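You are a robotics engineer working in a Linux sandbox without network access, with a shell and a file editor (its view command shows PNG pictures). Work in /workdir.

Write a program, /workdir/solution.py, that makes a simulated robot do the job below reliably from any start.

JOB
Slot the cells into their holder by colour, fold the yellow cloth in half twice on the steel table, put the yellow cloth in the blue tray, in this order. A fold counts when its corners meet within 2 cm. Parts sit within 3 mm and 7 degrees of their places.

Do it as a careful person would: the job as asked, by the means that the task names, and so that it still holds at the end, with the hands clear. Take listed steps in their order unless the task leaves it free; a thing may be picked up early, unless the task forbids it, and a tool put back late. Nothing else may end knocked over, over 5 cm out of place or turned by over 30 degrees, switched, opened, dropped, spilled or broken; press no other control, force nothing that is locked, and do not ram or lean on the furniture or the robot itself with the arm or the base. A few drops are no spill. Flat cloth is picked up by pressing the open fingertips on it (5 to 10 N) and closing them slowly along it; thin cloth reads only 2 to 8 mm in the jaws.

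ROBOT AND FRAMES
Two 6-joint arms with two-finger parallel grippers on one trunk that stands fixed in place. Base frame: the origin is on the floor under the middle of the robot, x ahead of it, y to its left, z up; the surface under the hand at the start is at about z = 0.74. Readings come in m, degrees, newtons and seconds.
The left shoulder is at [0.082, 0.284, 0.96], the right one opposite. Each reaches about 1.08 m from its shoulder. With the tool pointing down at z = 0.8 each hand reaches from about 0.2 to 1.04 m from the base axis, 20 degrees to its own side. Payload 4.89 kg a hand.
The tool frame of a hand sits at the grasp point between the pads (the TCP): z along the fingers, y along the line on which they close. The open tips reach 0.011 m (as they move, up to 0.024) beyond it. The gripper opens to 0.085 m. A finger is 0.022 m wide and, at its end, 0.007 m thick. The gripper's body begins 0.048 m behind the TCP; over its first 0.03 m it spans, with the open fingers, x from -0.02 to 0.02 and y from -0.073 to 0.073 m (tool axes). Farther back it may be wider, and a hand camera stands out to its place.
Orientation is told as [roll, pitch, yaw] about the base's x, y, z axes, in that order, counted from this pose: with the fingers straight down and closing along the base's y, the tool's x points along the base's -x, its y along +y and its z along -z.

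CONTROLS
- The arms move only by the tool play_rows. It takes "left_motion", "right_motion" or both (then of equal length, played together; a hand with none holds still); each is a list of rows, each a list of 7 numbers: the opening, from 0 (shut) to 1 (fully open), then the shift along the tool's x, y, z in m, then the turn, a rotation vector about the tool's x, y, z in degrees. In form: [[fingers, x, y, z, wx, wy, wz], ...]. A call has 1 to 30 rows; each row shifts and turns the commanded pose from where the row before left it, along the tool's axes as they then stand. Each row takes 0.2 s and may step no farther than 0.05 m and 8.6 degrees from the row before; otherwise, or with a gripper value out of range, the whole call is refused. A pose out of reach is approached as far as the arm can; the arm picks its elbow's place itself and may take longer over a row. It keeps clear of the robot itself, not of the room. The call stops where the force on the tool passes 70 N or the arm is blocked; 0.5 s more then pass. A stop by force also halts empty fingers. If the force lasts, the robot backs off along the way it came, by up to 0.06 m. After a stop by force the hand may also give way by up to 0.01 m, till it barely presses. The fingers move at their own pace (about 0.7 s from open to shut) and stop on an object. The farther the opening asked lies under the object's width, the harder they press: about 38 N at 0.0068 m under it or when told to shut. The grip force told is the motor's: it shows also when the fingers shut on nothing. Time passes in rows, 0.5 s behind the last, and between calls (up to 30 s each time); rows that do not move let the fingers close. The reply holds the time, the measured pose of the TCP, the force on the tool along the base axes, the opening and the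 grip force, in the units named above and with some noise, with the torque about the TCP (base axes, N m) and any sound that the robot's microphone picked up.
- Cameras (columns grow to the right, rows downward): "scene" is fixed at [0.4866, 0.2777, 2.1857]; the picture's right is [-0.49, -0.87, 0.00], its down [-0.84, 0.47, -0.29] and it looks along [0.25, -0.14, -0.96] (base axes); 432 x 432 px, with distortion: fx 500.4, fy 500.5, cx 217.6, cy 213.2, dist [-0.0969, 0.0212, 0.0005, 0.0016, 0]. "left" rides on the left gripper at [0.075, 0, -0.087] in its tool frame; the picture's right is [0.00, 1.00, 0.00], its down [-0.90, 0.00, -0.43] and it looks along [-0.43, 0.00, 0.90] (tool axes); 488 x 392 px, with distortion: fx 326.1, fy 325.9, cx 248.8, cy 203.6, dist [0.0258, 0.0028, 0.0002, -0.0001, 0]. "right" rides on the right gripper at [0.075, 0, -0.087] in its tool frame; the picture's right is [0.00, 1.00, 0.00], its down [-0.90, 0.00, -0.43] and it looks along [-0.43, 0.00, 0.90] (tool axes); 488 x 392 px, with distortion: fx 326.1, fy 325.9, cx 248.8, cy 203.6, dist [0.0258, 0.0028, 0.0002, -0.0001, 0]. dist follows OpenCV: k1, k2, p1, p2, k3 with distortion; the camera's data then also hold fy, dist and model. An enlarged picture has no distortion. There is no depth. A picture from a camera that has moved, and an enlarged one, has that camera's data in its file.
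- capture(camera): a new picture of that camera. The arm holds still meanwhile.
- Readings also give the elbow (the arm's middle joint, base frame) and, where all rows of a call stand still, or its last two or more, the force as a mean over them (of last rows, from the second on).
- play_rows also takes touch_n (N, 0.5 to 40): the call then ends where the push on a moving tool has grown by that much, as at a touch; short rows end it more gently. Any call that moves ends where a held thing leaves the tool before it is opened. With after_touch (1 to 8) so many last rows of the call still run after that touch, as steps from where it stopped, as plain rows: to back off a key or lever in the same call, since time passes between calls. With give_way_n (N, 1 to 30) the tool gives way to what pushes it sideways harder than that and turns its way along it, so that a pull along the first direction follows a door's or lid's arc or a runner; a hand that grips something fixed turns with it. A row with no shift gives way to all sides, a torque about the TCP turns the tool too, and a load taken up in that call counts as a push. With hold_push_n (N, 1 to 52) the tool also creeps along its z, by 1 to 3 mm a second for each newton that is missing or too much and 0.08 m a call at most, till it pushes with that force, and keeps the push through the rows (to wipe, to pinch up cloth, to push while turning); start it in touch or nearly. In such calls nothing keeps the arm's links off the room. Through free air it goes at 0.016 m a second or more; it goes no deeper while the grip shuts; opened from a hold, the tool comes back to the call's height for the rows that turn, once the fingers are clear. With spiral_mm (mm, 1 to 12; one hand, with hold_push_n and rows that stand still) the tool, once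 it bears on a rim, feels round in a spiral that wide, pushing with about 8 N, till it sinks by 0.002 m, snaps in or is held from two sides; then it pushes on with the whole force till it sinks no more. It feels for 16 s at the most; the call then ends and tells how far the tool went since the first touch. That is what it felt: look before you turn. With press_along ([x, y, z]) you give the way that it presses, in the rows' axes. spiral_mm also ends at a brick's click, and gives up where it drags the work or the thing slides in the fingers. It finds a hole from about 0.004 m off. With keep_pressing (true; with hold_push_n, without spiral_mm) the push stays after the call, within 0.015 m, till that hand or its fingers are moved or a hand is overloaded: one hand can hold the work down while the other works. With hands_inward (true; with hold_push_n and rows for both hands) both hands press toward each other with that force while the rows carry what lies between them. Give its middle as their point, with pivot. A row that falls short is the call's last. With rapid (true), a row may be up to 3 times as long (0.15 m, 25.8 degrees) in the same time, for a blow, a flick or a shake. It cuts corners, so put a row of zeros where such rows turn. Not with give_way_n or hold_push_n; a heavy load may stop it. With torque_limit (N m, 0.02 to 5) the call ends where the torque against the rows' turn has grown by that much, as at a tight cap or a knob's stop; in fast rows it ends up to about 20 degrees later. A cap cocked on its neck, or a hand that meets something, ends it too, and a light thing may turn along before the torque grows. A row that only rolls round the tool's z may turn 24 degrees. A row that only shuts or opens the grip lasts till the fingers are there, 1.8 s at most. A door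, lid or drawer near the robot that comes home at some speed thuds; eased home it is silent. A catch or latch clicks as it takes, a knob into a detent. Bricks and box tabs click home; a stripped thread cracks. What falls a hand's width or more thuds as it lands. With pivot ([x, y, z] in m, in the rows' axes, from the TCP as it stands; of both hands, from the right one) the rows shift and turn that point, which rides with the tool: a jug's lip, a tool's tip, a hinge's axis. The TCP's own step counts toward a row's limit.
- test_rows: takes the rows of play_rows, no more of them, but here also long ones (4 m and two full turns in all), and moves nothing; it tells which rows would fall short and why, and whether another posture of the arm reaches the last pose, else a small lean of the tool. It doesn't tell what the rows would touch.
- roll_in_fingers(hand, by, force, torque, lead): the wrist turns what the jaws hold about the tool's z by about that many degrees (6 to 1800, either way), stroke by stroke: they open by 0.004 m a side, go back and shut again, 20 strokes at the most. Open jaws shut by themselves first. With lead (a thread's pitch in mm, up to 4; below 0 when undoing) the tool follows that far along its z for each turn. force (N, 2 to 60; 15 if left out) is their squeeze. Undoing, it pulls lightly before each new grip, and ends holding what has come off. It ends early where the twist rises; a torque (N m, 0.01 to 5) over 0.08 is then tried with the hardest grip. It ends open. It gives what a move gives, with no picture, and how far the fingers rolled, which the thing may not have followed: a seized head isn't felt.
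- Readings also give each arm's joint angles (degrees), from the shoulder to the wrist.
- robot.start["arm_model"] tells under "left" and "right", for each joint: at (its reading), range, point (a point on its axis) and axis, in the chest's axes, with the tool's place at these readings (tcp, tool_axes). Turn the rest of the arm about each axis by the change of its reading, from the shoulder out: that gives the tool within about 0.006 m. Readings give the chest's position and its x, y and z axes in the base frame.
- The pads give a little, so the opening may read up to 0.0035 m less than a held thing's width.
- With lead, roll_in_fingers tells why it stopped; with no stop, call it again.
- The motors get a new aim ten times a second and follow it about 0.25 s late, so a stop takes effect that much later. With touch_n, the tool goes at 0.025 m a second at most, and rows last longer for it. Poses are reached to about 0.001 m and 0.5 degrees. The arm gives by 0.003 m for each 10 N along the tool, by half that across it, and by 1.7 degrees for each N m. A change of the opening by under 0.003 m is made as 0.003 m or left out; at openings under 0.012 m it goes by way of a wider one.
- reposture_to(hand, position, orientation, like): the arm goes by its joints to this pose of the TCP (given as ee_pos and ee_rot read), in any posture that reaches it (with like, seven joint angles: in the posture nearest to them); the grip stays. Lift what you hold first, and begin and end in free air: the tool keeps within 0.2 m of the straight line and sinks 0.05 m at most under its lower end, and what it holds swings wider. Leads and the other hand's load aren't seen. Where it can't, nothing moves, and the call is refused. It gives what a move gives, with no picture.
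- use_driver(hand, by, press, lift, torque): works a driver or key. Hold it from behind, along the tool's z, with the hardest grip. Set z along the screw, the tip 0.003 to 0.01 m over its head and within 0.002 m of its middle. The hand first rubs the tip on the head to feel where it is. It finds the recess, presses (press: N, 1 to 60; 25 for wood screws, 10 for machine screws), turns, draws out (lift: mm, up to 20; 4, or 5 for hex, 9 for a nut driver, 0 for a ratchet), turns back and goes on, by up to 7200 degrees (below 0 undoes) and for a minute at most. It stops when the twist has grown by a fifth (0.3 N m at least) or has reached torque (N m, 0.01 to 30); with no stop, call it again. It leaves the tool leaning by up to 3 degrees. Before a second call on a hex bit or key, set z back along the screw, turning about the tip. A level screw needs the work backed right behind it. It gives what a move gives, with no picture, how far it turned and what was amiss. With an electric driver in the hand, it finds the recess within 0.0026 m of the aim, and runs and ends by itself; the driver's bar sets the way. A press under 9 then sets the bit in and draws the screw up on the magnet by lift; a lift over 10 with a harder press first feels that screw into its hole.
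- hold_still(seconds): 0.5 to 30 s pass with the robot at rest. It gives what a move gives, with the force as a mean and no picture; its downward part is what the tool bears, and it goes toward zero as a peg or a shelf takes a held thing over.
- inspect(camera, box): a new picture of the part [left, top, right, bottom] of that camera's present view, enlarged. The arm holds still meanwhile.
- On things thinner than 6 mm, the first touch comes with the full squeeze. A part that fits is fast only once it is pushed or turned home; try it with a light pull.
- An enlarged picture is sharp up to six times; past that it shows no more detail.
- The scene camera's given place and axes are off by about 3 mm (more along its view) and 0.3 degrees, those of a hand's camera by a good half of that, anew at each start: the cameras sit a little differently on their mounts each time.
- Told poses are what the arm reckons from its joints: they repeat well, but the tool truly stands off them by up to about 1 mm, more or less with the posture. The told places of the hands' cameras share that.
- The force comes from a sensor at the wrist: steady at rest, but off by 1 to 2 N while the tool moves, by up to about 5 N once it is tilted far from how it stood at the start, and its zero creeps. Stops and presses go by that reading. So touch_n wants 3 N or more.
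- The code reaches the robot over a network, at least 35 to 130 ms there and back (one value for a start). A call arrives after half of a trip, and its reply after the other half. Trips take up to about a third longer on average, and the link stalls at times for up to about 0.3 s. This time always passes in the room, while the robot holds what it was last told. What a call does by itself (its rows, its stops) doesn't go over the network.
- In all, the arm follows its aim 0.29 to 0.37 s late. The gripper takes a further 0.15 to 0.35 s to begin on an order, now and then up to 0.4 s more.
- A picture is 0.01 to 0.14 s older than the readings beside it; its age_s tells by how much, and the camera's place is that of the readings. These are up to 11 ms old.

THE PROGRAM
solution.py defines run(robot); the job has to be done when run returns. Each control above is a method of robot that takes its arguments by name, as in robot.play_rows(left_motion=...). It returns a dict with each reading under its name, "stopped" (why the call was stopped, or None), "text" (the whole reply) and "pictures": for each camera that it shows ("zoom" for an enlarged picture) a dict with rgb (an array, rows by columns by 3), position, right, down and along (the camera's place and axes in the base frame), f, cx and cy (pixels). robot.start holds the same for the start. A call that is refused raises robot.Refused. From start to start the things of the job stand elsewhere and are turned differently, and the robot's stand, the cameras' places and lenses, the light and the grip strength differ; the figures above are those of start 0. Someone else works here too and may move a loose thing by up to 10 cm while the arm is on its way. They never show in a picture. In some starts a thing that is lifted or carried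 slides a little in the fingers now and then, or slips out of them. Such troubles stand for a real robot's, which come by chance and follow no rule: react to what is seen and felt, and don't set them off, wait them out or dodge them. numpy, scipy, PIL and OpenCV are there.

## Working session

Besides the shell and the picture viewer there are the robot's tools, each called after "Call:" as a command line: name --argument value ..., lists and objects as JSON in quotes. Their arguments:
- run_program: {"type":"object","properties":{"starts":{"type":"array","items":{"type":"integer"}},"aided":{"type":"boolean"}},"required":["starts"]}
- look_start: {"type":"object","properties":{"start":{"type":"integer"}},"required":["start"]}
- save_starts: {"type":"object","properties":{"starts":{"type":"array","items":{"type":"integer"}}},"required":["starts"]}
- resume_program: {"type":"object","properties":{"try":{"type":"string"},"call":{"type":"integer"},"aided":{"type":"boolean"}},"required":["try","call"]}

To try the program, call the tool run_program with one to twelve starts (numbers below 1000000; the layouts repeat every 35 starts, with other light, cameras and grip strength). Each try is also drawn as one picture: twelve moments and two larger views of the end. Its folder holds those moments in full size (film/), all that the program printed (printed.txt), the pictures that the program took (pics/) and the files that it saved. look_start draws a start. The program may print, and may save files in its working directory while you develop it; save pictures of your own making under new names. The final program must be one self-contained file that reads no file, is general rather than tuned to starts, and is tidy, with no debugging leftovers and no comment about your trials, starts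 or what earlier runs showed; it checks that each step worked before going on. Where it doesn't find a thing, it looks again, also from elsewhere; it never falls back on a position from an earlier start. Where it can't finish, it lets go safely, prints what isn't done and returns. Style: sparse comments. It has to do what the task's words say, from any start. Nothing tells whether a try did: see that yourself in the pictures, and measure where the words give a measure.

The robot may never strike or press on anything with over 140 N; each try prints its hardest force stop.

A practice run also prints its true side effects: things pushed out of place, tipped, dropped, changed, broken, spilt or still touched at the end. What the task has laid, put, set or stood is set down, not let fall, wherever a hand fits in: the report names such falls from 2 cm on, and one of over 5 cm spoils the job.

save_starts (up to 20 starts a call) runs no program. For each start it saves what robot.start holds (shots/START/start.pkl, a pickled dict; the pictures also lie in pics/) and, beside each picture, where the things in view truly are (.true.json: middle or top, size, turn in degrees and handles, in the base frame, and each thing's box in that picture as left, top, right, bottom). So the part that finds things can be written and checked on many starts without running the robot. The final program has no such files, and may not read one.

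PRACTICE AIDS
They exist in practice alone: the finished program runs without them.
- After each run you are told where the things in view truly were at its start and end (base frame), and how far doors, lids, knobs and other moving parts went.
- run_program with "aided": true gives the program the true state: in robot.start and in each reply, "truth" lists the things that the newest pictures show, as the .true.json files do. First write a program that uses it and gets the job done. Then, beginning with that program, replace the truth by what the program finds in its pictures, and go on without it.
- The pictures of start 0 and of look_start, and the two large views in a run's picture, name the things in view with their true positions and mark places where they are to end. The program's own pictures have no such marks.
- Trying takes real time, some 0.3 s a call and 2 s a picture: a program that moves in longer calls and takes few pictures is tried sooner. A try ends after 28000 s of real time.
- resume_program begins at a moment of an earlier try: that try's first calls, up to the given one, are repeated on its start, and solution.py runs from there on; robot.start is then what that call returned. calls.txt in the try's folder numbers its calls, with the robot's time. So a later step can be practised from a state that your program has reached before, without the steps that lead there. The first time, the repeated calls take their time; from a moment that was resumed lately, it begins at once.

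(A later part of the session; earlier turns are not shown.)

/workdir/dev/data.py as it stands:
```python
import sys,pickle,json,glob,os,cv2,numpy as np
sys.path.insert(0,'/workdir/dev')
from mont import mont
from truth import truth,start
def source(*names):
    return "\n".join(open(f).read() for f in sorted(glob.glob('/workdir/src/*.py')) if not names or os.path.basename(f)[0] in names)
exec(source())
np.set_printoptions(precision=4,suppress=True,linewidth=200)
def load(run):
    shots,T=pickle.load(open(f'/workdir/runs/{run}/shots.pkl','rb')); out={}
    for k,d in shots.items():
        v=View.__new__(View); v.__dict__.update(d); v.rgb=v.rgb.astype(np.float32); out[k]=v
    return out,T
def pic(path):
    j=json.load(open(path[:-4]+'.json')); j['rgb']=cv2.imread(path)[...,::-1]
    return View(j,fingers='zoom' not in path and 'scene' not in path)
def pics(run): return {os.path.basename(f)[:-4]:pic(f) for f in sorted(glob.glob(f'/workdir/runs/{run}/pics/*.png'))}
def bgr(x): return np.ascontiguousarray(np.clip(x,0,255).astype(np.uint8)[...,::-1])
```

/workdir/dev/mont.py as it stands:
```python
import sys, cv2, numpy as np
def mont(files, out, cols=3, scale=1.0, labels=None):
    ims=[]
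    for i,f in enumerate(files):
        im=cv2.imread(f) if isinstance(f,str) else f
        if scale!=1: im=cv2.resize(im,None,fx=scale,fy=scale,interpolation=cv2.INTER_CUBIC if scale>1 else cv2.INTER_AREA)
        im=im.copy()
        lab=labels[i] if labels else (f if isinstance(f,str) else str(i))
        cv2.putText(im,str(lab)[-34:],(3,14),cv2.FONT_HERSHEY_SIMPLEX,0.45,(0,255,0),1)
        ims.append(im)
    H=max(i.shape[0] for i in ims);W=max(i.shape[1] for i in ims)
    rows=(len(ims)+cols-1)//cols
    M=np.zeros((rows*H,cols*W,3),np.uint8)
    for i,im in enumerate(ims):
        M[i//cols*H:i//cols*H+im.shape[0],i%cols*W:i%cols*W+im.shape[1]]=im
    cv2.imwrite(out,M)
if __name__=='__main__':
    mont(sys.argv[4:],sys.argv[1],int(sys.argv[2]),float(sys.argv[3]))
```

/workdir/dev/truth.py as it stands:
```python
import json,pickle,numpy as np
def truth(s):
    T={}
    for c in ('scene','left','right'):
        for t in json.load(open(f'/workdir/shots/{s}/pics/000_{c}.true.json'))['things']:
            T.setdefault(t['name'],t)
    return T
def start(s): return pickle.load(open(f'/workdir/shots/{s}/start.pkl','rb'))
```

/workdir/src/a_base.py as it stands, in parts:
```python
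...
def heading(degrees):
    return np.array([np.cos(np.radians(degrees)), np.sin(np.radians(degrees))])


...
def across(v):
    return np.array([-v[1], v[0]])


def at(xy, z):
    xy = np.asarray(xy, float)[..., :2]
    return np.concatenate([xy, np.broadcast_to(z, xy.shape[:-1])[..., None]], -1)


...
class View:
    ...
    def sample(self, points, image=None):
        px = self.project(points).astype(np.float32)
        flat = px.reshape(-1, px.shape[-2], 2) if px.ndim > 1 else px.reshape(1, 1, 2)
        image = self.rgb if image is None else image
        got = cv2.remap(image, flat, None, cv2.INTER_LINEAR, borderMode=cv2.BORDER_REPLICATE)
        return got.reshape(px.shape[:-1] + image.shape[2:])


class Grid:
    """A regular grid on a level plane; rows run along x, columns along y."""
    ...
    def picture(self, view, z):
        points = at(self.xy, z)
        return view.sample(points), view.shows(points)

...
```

View /workdir/view/a.png

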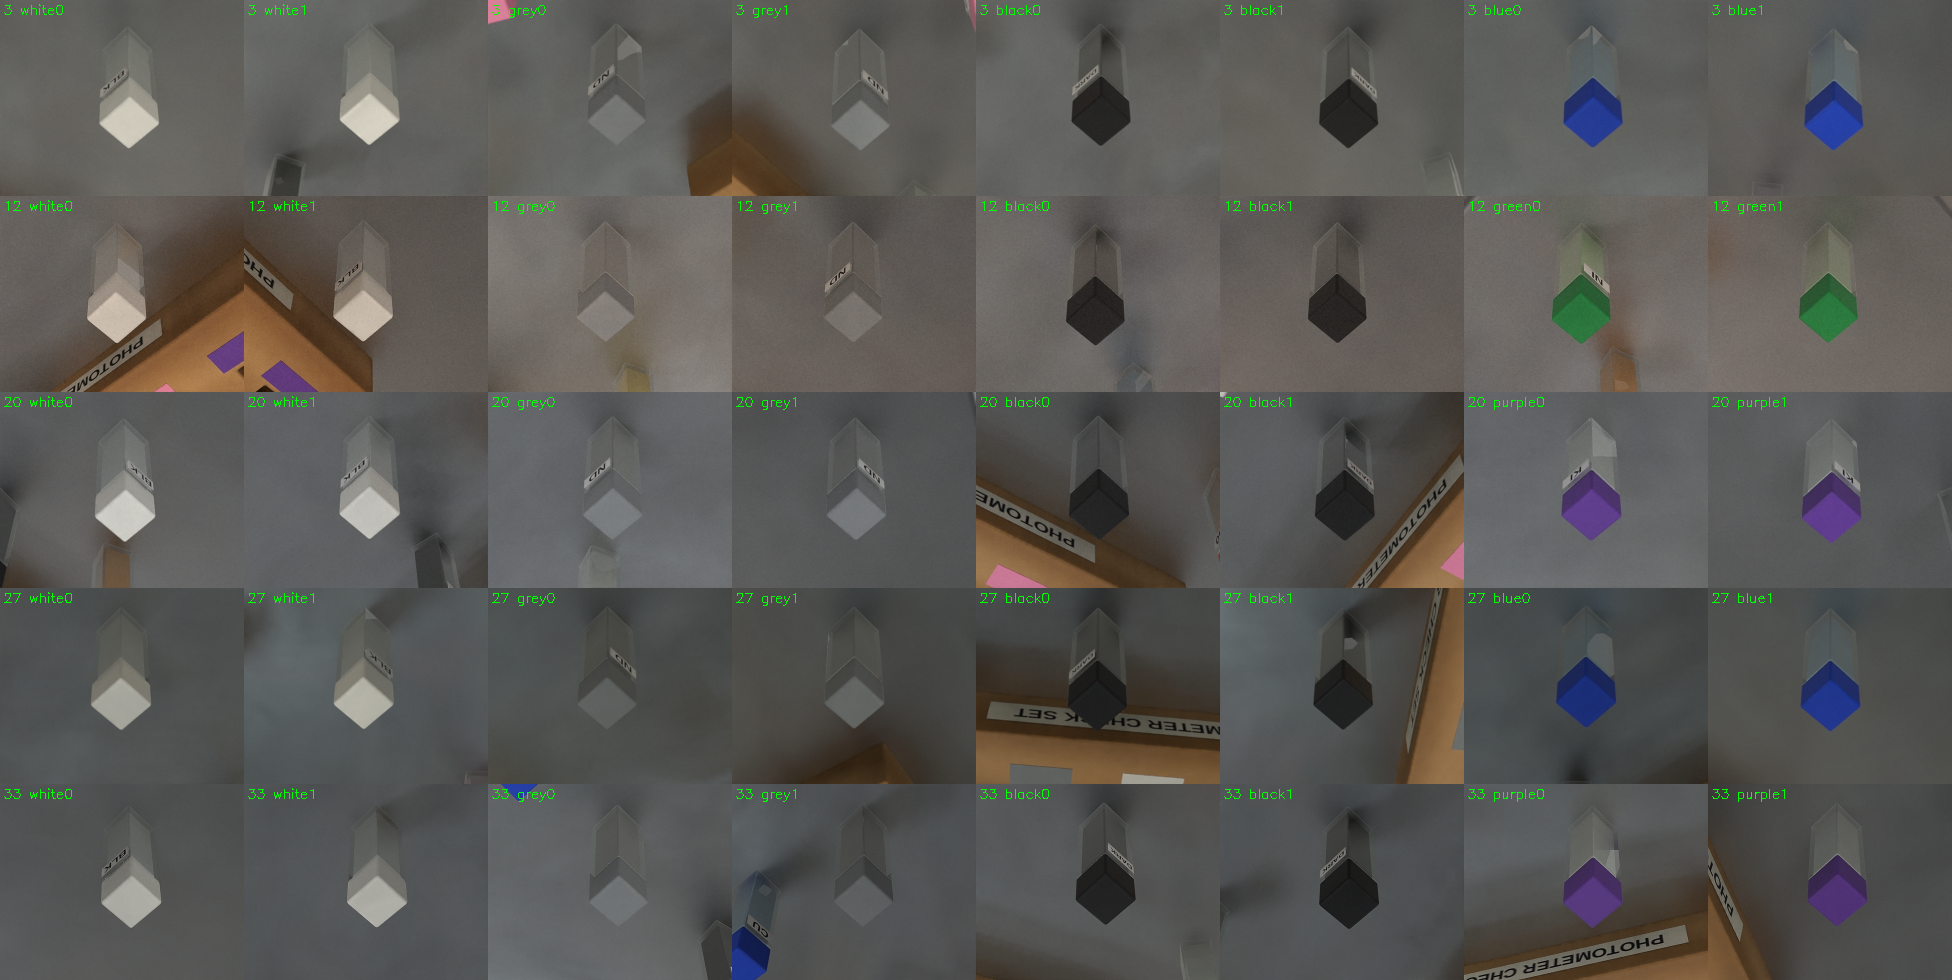

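View /workdir/view/b.png

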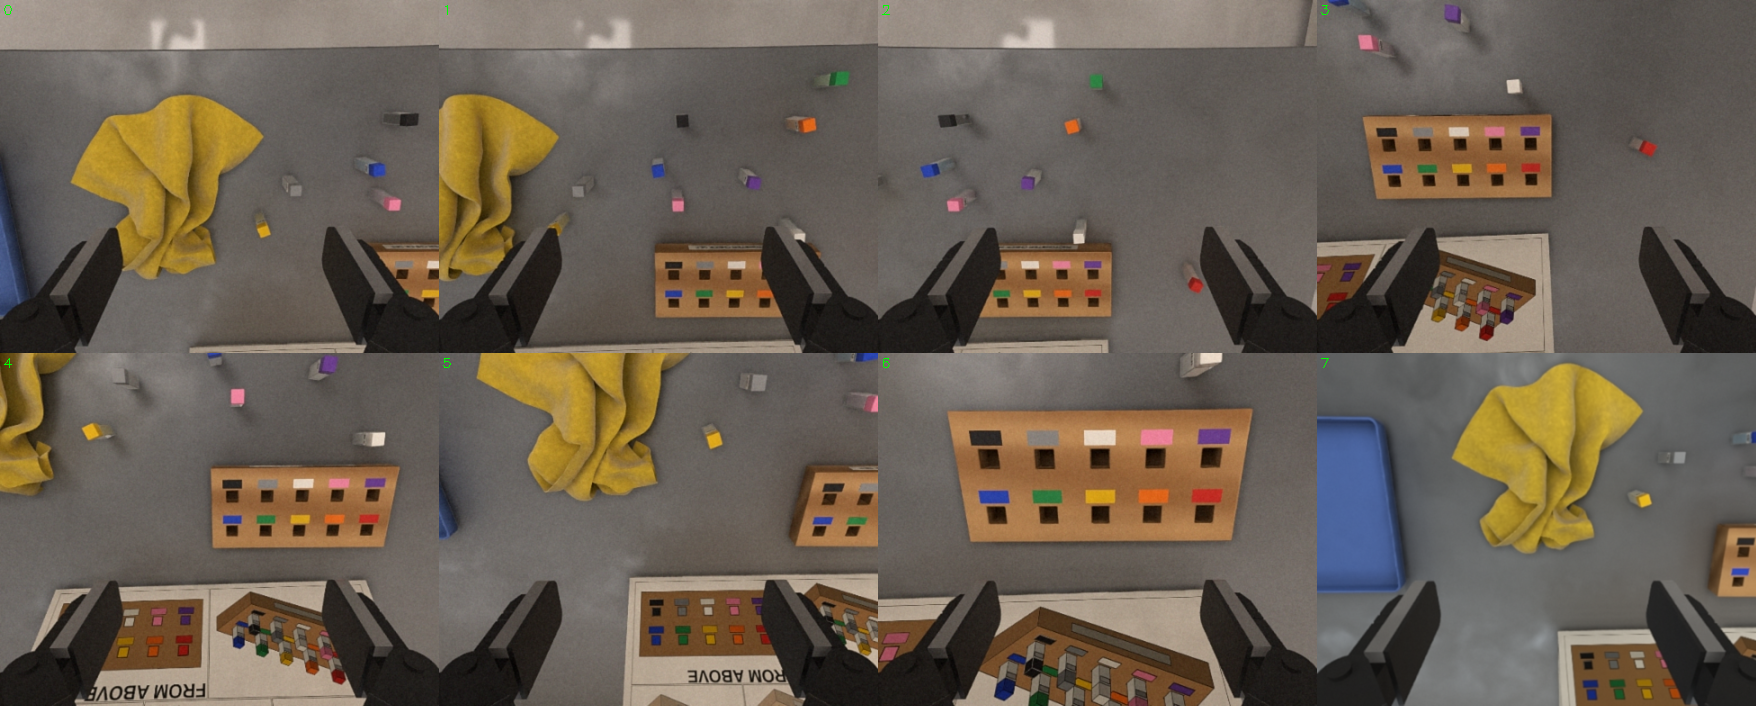

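```bash
cd /workdir; python3 - <<'EOF'
exec(open('/workdir/dev/data.py').read())
ims=[]
S,T=load('018_start20')
for k in ('white0','purple0','grey1','black1'):
    t=T[k[:-1]+' reference cell']; c=np.array(t['centre'][:2]); n=heading(t['yaw']-90); v=S[k]
    a,z=np.meshgrid(np.arange(-0.012,0.012,0.0002),np.arange(0.80,0.734,-0.0002))
    P=at(c+n*0.006+a[...,None]*across(n),z); im=bgr(v.sample(P)*1.3)
    for zz in np.arange(0.74,0.80,0.01): cv2.line(im,(0,int((0.80-zz)/0.0002)),(8,int((0.80-zz)/0.0002)),(0,0,255),1)
    ims.append(im)
    a,b=np.meshgrid(np.arange(-0.012,0.012,0.0002),np.arange(-0.012,0.012,0.0002))
    top=bgr(v.sample(at(c+a[...,None]*n+b[...,None]*across(n),0.788))); cv2.rectangle(top,(30,30),(90,90),(0,0,255),1)
    ims.append(np.vstack([top,np.zeros((im.shape[0]-top.shape[0],top.shape[1],3),np.uint8)]))
H=np.array(T['wooden cell holder']['centre'][:2]); g=Grid(H-[0.06,0.11],H+[0.06,0.11],0.00025)
im=bgr(g.picture(S['holder'],0.766)[0])
for x in np.arange(0,480,40): cv2.line(im,(0,x),(10,x),(0,0,255),1)
for y in np.arange(0,880,40): cv2.line(im,(y,0),(y,10),(0,0,255),1)
A=np.hstack(ims); M=np.zeros((480,A.shape[1]+im.shape[1],3),np.uint8); M[:A.shape[0],:A.shape[1]]=A; M[:im.shape[0],A.shape[1]:]=im[:480]
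cv2.imwrite('/workdir/view/a.png',M)
for s in (3,12,20,27,33):
    S,T=load(f'018_start{s}'); print(s,[int(S[k].rgb[330:360,20:50].mean()) for k in S if k[:4] in('surv','hold')],[int(S[k].rgb.mean()) for k in S if k[:4] in('surv','hold')])
EOF
```

```text
3 [32, 39, 36, 34, 44, 31, 36, 31, 31] [89, 98, 90, 96, 100, 90, 98, 90, 89]
12 [29, 31, 33, 30, 31, 26, 32, 28, 27] [98, 92, 97, 100, 99, 87, 93, 94, 94]
20 [32, 43, 41, 41, 41, 52, 37, 36, 32] [86, 92, 87, 95, 90, 86, 80, 82, 81]
27 [27, 30, 27, 24, 28, 23, 23, 25, 21] [84, 90, 84, 83, 88, 77, 76, 82, 75]
33 [29, 34, 33, 31, 33, 32, 27, 31, 30] [81, 83, 81, 87, 86, 76, 70, 81, 78]
```

View /workdir/view/a.png

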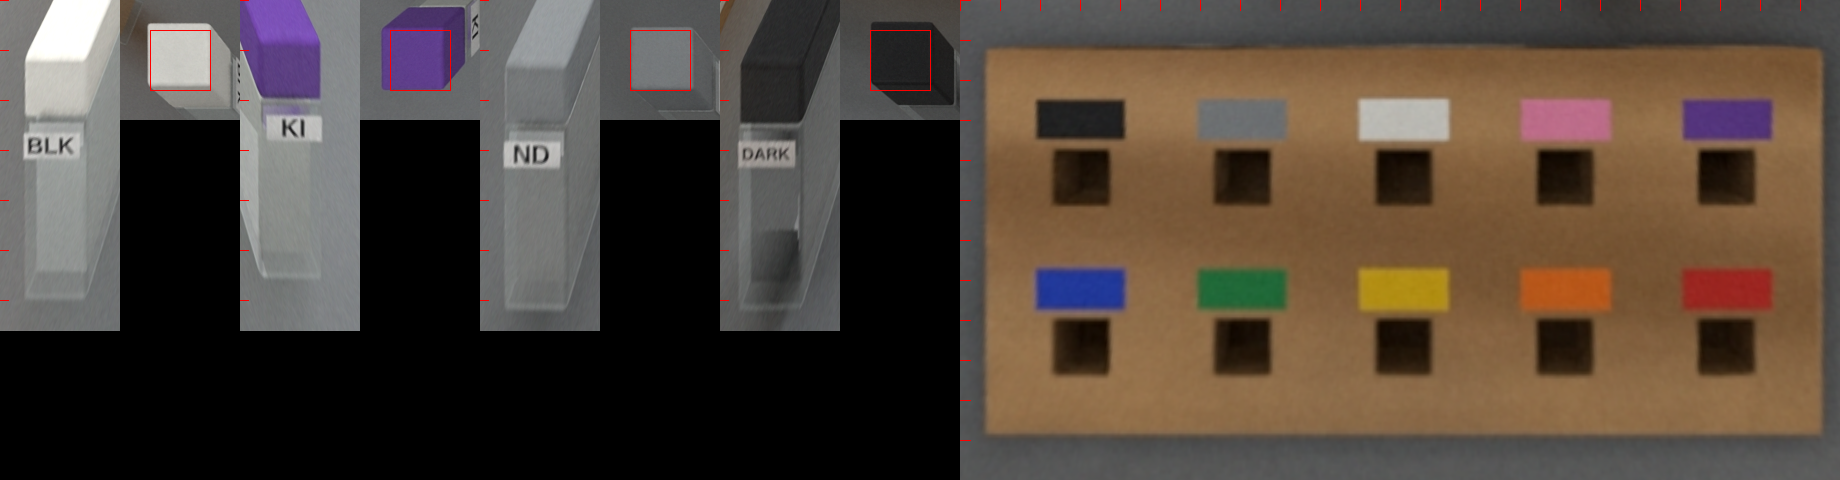

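```bash
cd /workdir; ls; ls src dev runs; cat src/a_base.py
```

```text
dev
pics
runs
shots
solution.py
src
start0
view
dev:
d1.py
data.py
e1.py
e10.py
e11.py
e12.py
e2.py
e3.py
e4.py
e5.py
e6.py
e7.py
e8.py
e9.py
kin.py
lib0.py
lib1.py
mont.py
pre.py
pre2.py
truth.py

runs:
003_start27
004_start1
005_start1
006_start10
006_start5
006_start7
006_start9
007_start1
007_start11
007_start22
007_start30
007_start8
007_start9
008_start1
008_start11
008_start22
008_start8
008_start9
009_start1
009_start11
009_start22
009_start30
009_start8
009_start9
010_start9
011_start1
011_start11
011_start22
011_start30
011_start8
011_start9
012_start1
013_start1
014_start1
015_start1
016_start1
017_start1
017_start11
017_start22
017_start30
017_start8
017_start9
018_start0
018_start12
018_start18
018_start19
018_start2
018_start20
018_start26
018_start27
018_start3
018_start33
018_start4
018_start6

src:
a_base.py
"""Slots the cells into their holder, folds the cloth twice and lays it in the tray."""
import itertools

import cv2
import numpy as np
from scipy import ndimage
from scipy.optimize import linear_sum_assignment, minimize
from scipy.spatial.transform import Rotation

HANDS = ("left", "right")
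SIDE = {"left": 1, "right": -1}
UP = np.array([0.0, 0.0, 1.0])
OPEN = 0.085


class Trouble(Exception):
    """A step did not work."""


# ---------------------------------------------------------------- geometry

def unit(v):
    return np.asarray(v, float) / np.linalg.norm(v)


def heading(degrees):
    return np.array([np.cos(np.radians(degrees)), np.sin(np.radians(degrees))])


def bearing(v):
    return float(np.degrees(np.arctan2(v[1], v[0])))


def wrap(degrees, period=360):
    return (degrees + period / 2) % period - period / 2


def across(v):
    return np.array([-v[1], v[0]])


def at(xy, z):
    xy = np.asarray(xy, float)[..., :2]
    return np.concatenate([xy, np.broadcast_to(z, xy.shape[:-1])[..., None]], -1)


def turn(axis, degrees):
    return Rotation.from_euler(axis, degrees, degrees=True).as_matrix()


def downward(yaw=0.0, lean=0.0):
    """Fingers down; a positive lean takes the wrist toward the camera's side."""
    return turn("z", yaw) @ turn("y", -lean) @ np.diag([-1.0, 1.0, -1.0])


def forward(hand, dip, yaw=0.0, toe=0.0):
    """Fingers ahead and dipped, one above the other, the camera on the outer side."""
    s = SIDE[hand]
    return turn("z", yaw) @ turn("y", dip) @ turn("z", -s * toe) @ turn("y", -90) @ downward(-90 * s)


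def tip_length(width):
    f = width / OPEN
    return 0.0245 - 0.0135 * f * (0.2 + 0.8 * f)


def by_tips(point, rot, width=0.0):
    """The pose that puts the middle of the fingertips at the point."""
    return np.asarray(point, float) - rot[:, 2] * tip_length(width), rot


# ---------------------------------------------------------------- pictures

class View:
    """A picture with its camera."""

    def __init__(self, picture, fingers=False):
        self.rgb = np.asarray(picture["rgb"], np.float32)
        self.origin = np.array(picture["position"], float)
        self.axes = np.array([picture["right"], picture["down"], picture["along"]], float)
        self.focal = np.array([picture["f"], picture.get("fy", picture["f"])], float)
        self.centre = np.array([picture["cx"], picture["cy"]], float)
        self.dist = np.zeros(5) if picture.get("dist") is None else np.array(picture["dist"], float)
        self.size = np.array(self.rgb.shape[1::-1])
        self.fingers = fingers

    def slopes(self, points):
        c = (np.asarray(points, float) - self.origin) @ self.axes.T
        return np.clip(c[..., :2] / np.maximum(c[..., 2:], 1e-3), -1.5, 1.5)

    def project(self, points):
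        n = self.slopes(points)
        x, y = n[..., 0], n[..., 1]
        k1, k2, p1, p2, k3 = self.dist
        r = x * x + y * y
        bent = np.stack([x * k + 2 * p1 * x * y + p2 * (r + 2 * x * x),
                         y * k + 2 * p2 * x * y + p1 * (r + 2 * y * y)], -1)
        return bent * self.focal + self.centre

    def on_plane(self, pixels, z):
        n = ((np.asarray(pixels, float) - self.centre) / self.focal).reshape(-1, 1, 2)
        n = cv2.undistortPoints(n, np.eye(3), self.dist).reshape(-1, 2)
        rays = at(n, 1.0) @ self.axes
        return self.origin + rays * ((z - self.origin[2]) / rays[:, 2:])

    def shows(self, points):
        px = self.project(points)
        inside = ((px >= 1) & (px <= self.size - 2)).all(-1)
        if self.fingers:
            n = self.slopes(points)
            inside &= (n[..., 1] < 0.085) | (np.abs(n[..., 0]) < 0.3)
        return inside

    def sample(self, points, image=None):
        px = self.project(points).astype(np.float32)
        flat = px.reshape(-1, px.shape[-2], 2) if px.ndim > 1 else px.reshape(1, 1, 2)
        image = self.rgb if image is None else image
        got = cv2.remap(image, flat, None, cv2.INTER_LINEAR, borderMode=cv2.BORDER_REPLICATE)
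        return got.reshape(px.shape[:-1] + image.shape[2:])


class Grid:
    """A regular grid on a level plane; rows run along x, columns along y."""

    def __init__(self, low, high, step):
        self.low, self.step = np.array(low, float), step
        shape = np.ceil((np.array(high) - self.low) / step).astype(int)
        self.xy = self.low + step * np.stack(np.meshgrid(*map(np.arange, shape), indexing="ij"), -1)

    def picture(self, view, z):
        points = at(self.xy, z)
        return view.sample(points), view.shows(points)

    def place(self, index):
        return self.low + self.step * np.asarray(index, float)

    def index(self, xy):
        return np.round((np.asarray(xy)[..., :2] - self.low) / self.step).astype(int)


# ---------------------------------------------------------------- the robot

class Arms:
    """Moves the hands through poses in the base frame."""

    def __init__(self, robot):
        self.robot = robot
        self.state = dict(robot.start)
        self.opening = {h: min(OPEN, self.width(h)) for h in HANDS}
        self.model = robot.start["arm_model"]
        self.first = {h: (self.pose(h), View(robot.start["pictures"][h])) for h in HANDS}

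    def call(self, name, **args):
        reply = getattr(self.robot, name)(**args)
        self.state.update(reply)
        return reply

    def pose(self, hand):
        tilt = turn("xyz", self.state[hand + "_ee_rot"])
        return np.array(self.state[hand + "_ee_pos"], float), tilt @ downward()

    def width(self, hand):
        return self.state[hand + "_gripper_width"]

    def force(self, hand):
        return np.array(self.state[hand + "_contact_force"], float)

    def joints(self, hand, position, rot):
        """The stretch left in the arm (m) and the angles of its first and last wrist joint."""
        s = SIDE[hand]
        base = np.array(self.model[hand]["point"][0]) + self.state["chest position"]
        wrist = position - 0.242 * rot[:, 2] - base
        swing = np.arctan2(wrist[1], wrist[0]) + s * np.arcsin(min(1.0, 0.134 / np.hypot(*wrist[:2])))
        out = np.array([np.cos(swing), np.sin(swing), 0.0])
        link = unit(np.cross(rot[:, 2], np.cross(UP, out)))
        reach = wrist - 0.1 * link
        span = np.hypot(reach @ out, reach[2])
        elbow = np.arccos(np.clip((span ** 2 - 0.425 ** 2 - 0.392 ** 2) / (2 * 0.425 * 0.392), -1, 1))
        shoulder = np.arctan2(reach @ out, reach[2]) - np.arctan2(0.392 * np.sin(elbow), 0.425 + 0.392 * np.cos(elbow))
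        bend = shoulder + elbow + np.pi / 2 - np.arctan2(link @ out, link[2])
        roll = s * np.arctan2(-rot[:, 1] @ link, -rot[:, 0] @ link)
        return 0.817 - span, np.degrees(bend), np.degrees(roll)

    def reaches(self, hand, position, rot, spare=0.012):
        slack, bend, roll = self.joints(hand, position, rot)
        return spare < slack < 0.6 and bend < 270 and abs(roll) < 168

    def leg(self, hand, start, end):
        """The turn from one pose to another, rolling the way that the wrist allows."""
        (p0, r0), (p1, r1) = start, end
        z = r0.T @ r1[:, 2]
        axis = np.cross(UP, z)
        tilt = axis / max(np.linalg.norm(axis), 1e-9) * np.arctan2(np.linalg.norm(axis), z[2])
        rest = Rotation.from_rotvec(tilt).as_matrix().T @ r0.T @ r1
        roll = bearing(rest[:2, 0])

        def between(f, roll):
            return p0 + f * (p1 - p0), r0 @ Rotation.from_rotvec(f * tilt).as_matrix() @ turn("z", f * roll)

        mean = (self.joints(hand, p0, r0)[2] + self.joints(hand, p1, r1)[2]) / 2
        roll = min(roll, roll - np.copysign(360, roll),
                   key=lambda r: abs(self.joints(hand, *between(0.5, r))[2] - mean))
        return lambda f: between(f, roll), np.hypot(roll, np.degrees(np.linalg.norm(tilt)))

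    def move(self, *ways, step=0.045, swing=8.0, rest=0, **options):
        """Each way holds for some hands (position, rotation[, opening]); None keeps a part as it is."""
        hands = [h for h in HANDS if any(h in way for way in ways)]
        now = {h: self.pose(h) for h in hands}
        rows = {h: [] for h in hands}
        for way in ways:
            legs, count = {}, way.get("rows", 1)
            for h in hands:
                goal = way.get(h, (None, None))
                end = tuple(old if new is None else np.asarray(new, float) for old, new in zip(now[h], goal))
                if len(goal) > 2:
                    self.opening[h] = goal[2]
                legs[h], angle = self.leg(h, now[h], end)
                length = np.linalg.norm(end[0] - now[h][0])
                count = max(count, int(np.ceil(max(length / way.get("step", step), angle / swing))))
            for h, i in itertools.product(hands, range(count)):
                (p0, r0), now[h] = now[h], legs[h]((i + 1) / count)
                twist = Rotation.from_matrix(r0.T @ now[h][1]).as_rotvec(degrees=True)
                rows[h].append([self.opening[h] / OPEN, *(r0.T @ (now[h][0] - p0)), *twist])
        for h in hands:
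            rows[h] += [[self.opening[h] / OPEN] + [0.0] * 6] * rest
        for i in range(0, len(rows[hands[0]]), 30):
            motion = {h + "_motion": np.array(rows[h][i:i + 30]).tolist() for h in hands}
            reply = self.call("play_rows", **motion, **options)
            if reply["stopped"] and "touch_n" in options:
                return True
            if reply["stopped"]:
                raise Trouble(reply["stopped"])
        missed = max(np.linalg.norm(self.pose(h)[0] - now[h][0]) for h in hands)
        if missed > 0.012 and "hold_push_n" not in options:
            raise Trouble("a hand fell short of its goal")
        return False

    def look(self, hand):
        return View(self.call("capture", camera=hand)["pictures"][hand], fingers=True)

    def zoom(self, hand, point, radius):
        """An enlarged picture of what lies within the radius of the point."""
        position, rot = self.pose(hand)
        (p0, r0), whole = self.first[hand]
        seen = p0 + r0 @ rot.T @ (point - position)
        half = whole.focal[0] * radius / np.linalg.norm(seen - whole.origin) * whole.size / whole.size[1]
        half = np.clip(half, whole.size / 12, whole.size / 2 - 1)
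        middle = np.clip(whole.project(seen), half, whole.size - half)
        box = [int(round(v)) for v in (*(middle - half), *(middle + half))]
        return View(self.call("inspect", camera=hand, box=box)["pictures"]["zoom"])

    def viewpoint(self, hand, point, distance, yaw=0.0, lean=0.0):
        """A pose from which the point shows clear of the fingers; it leans more where reach is short."""
        (p0, r0), whole = self.first[hand]
        offset = r0.T @ (whole.origin - p0 + distance * unit(whole.axes[2] - 0.19 * whole.axes[1]))
        for extra in range(0, 45, 5):
            rot = downward(yaw, lean + extra)
            position = point - rot @ offset
            if self.reaches(hand, position, rot):
                return position, rot
        return None
```

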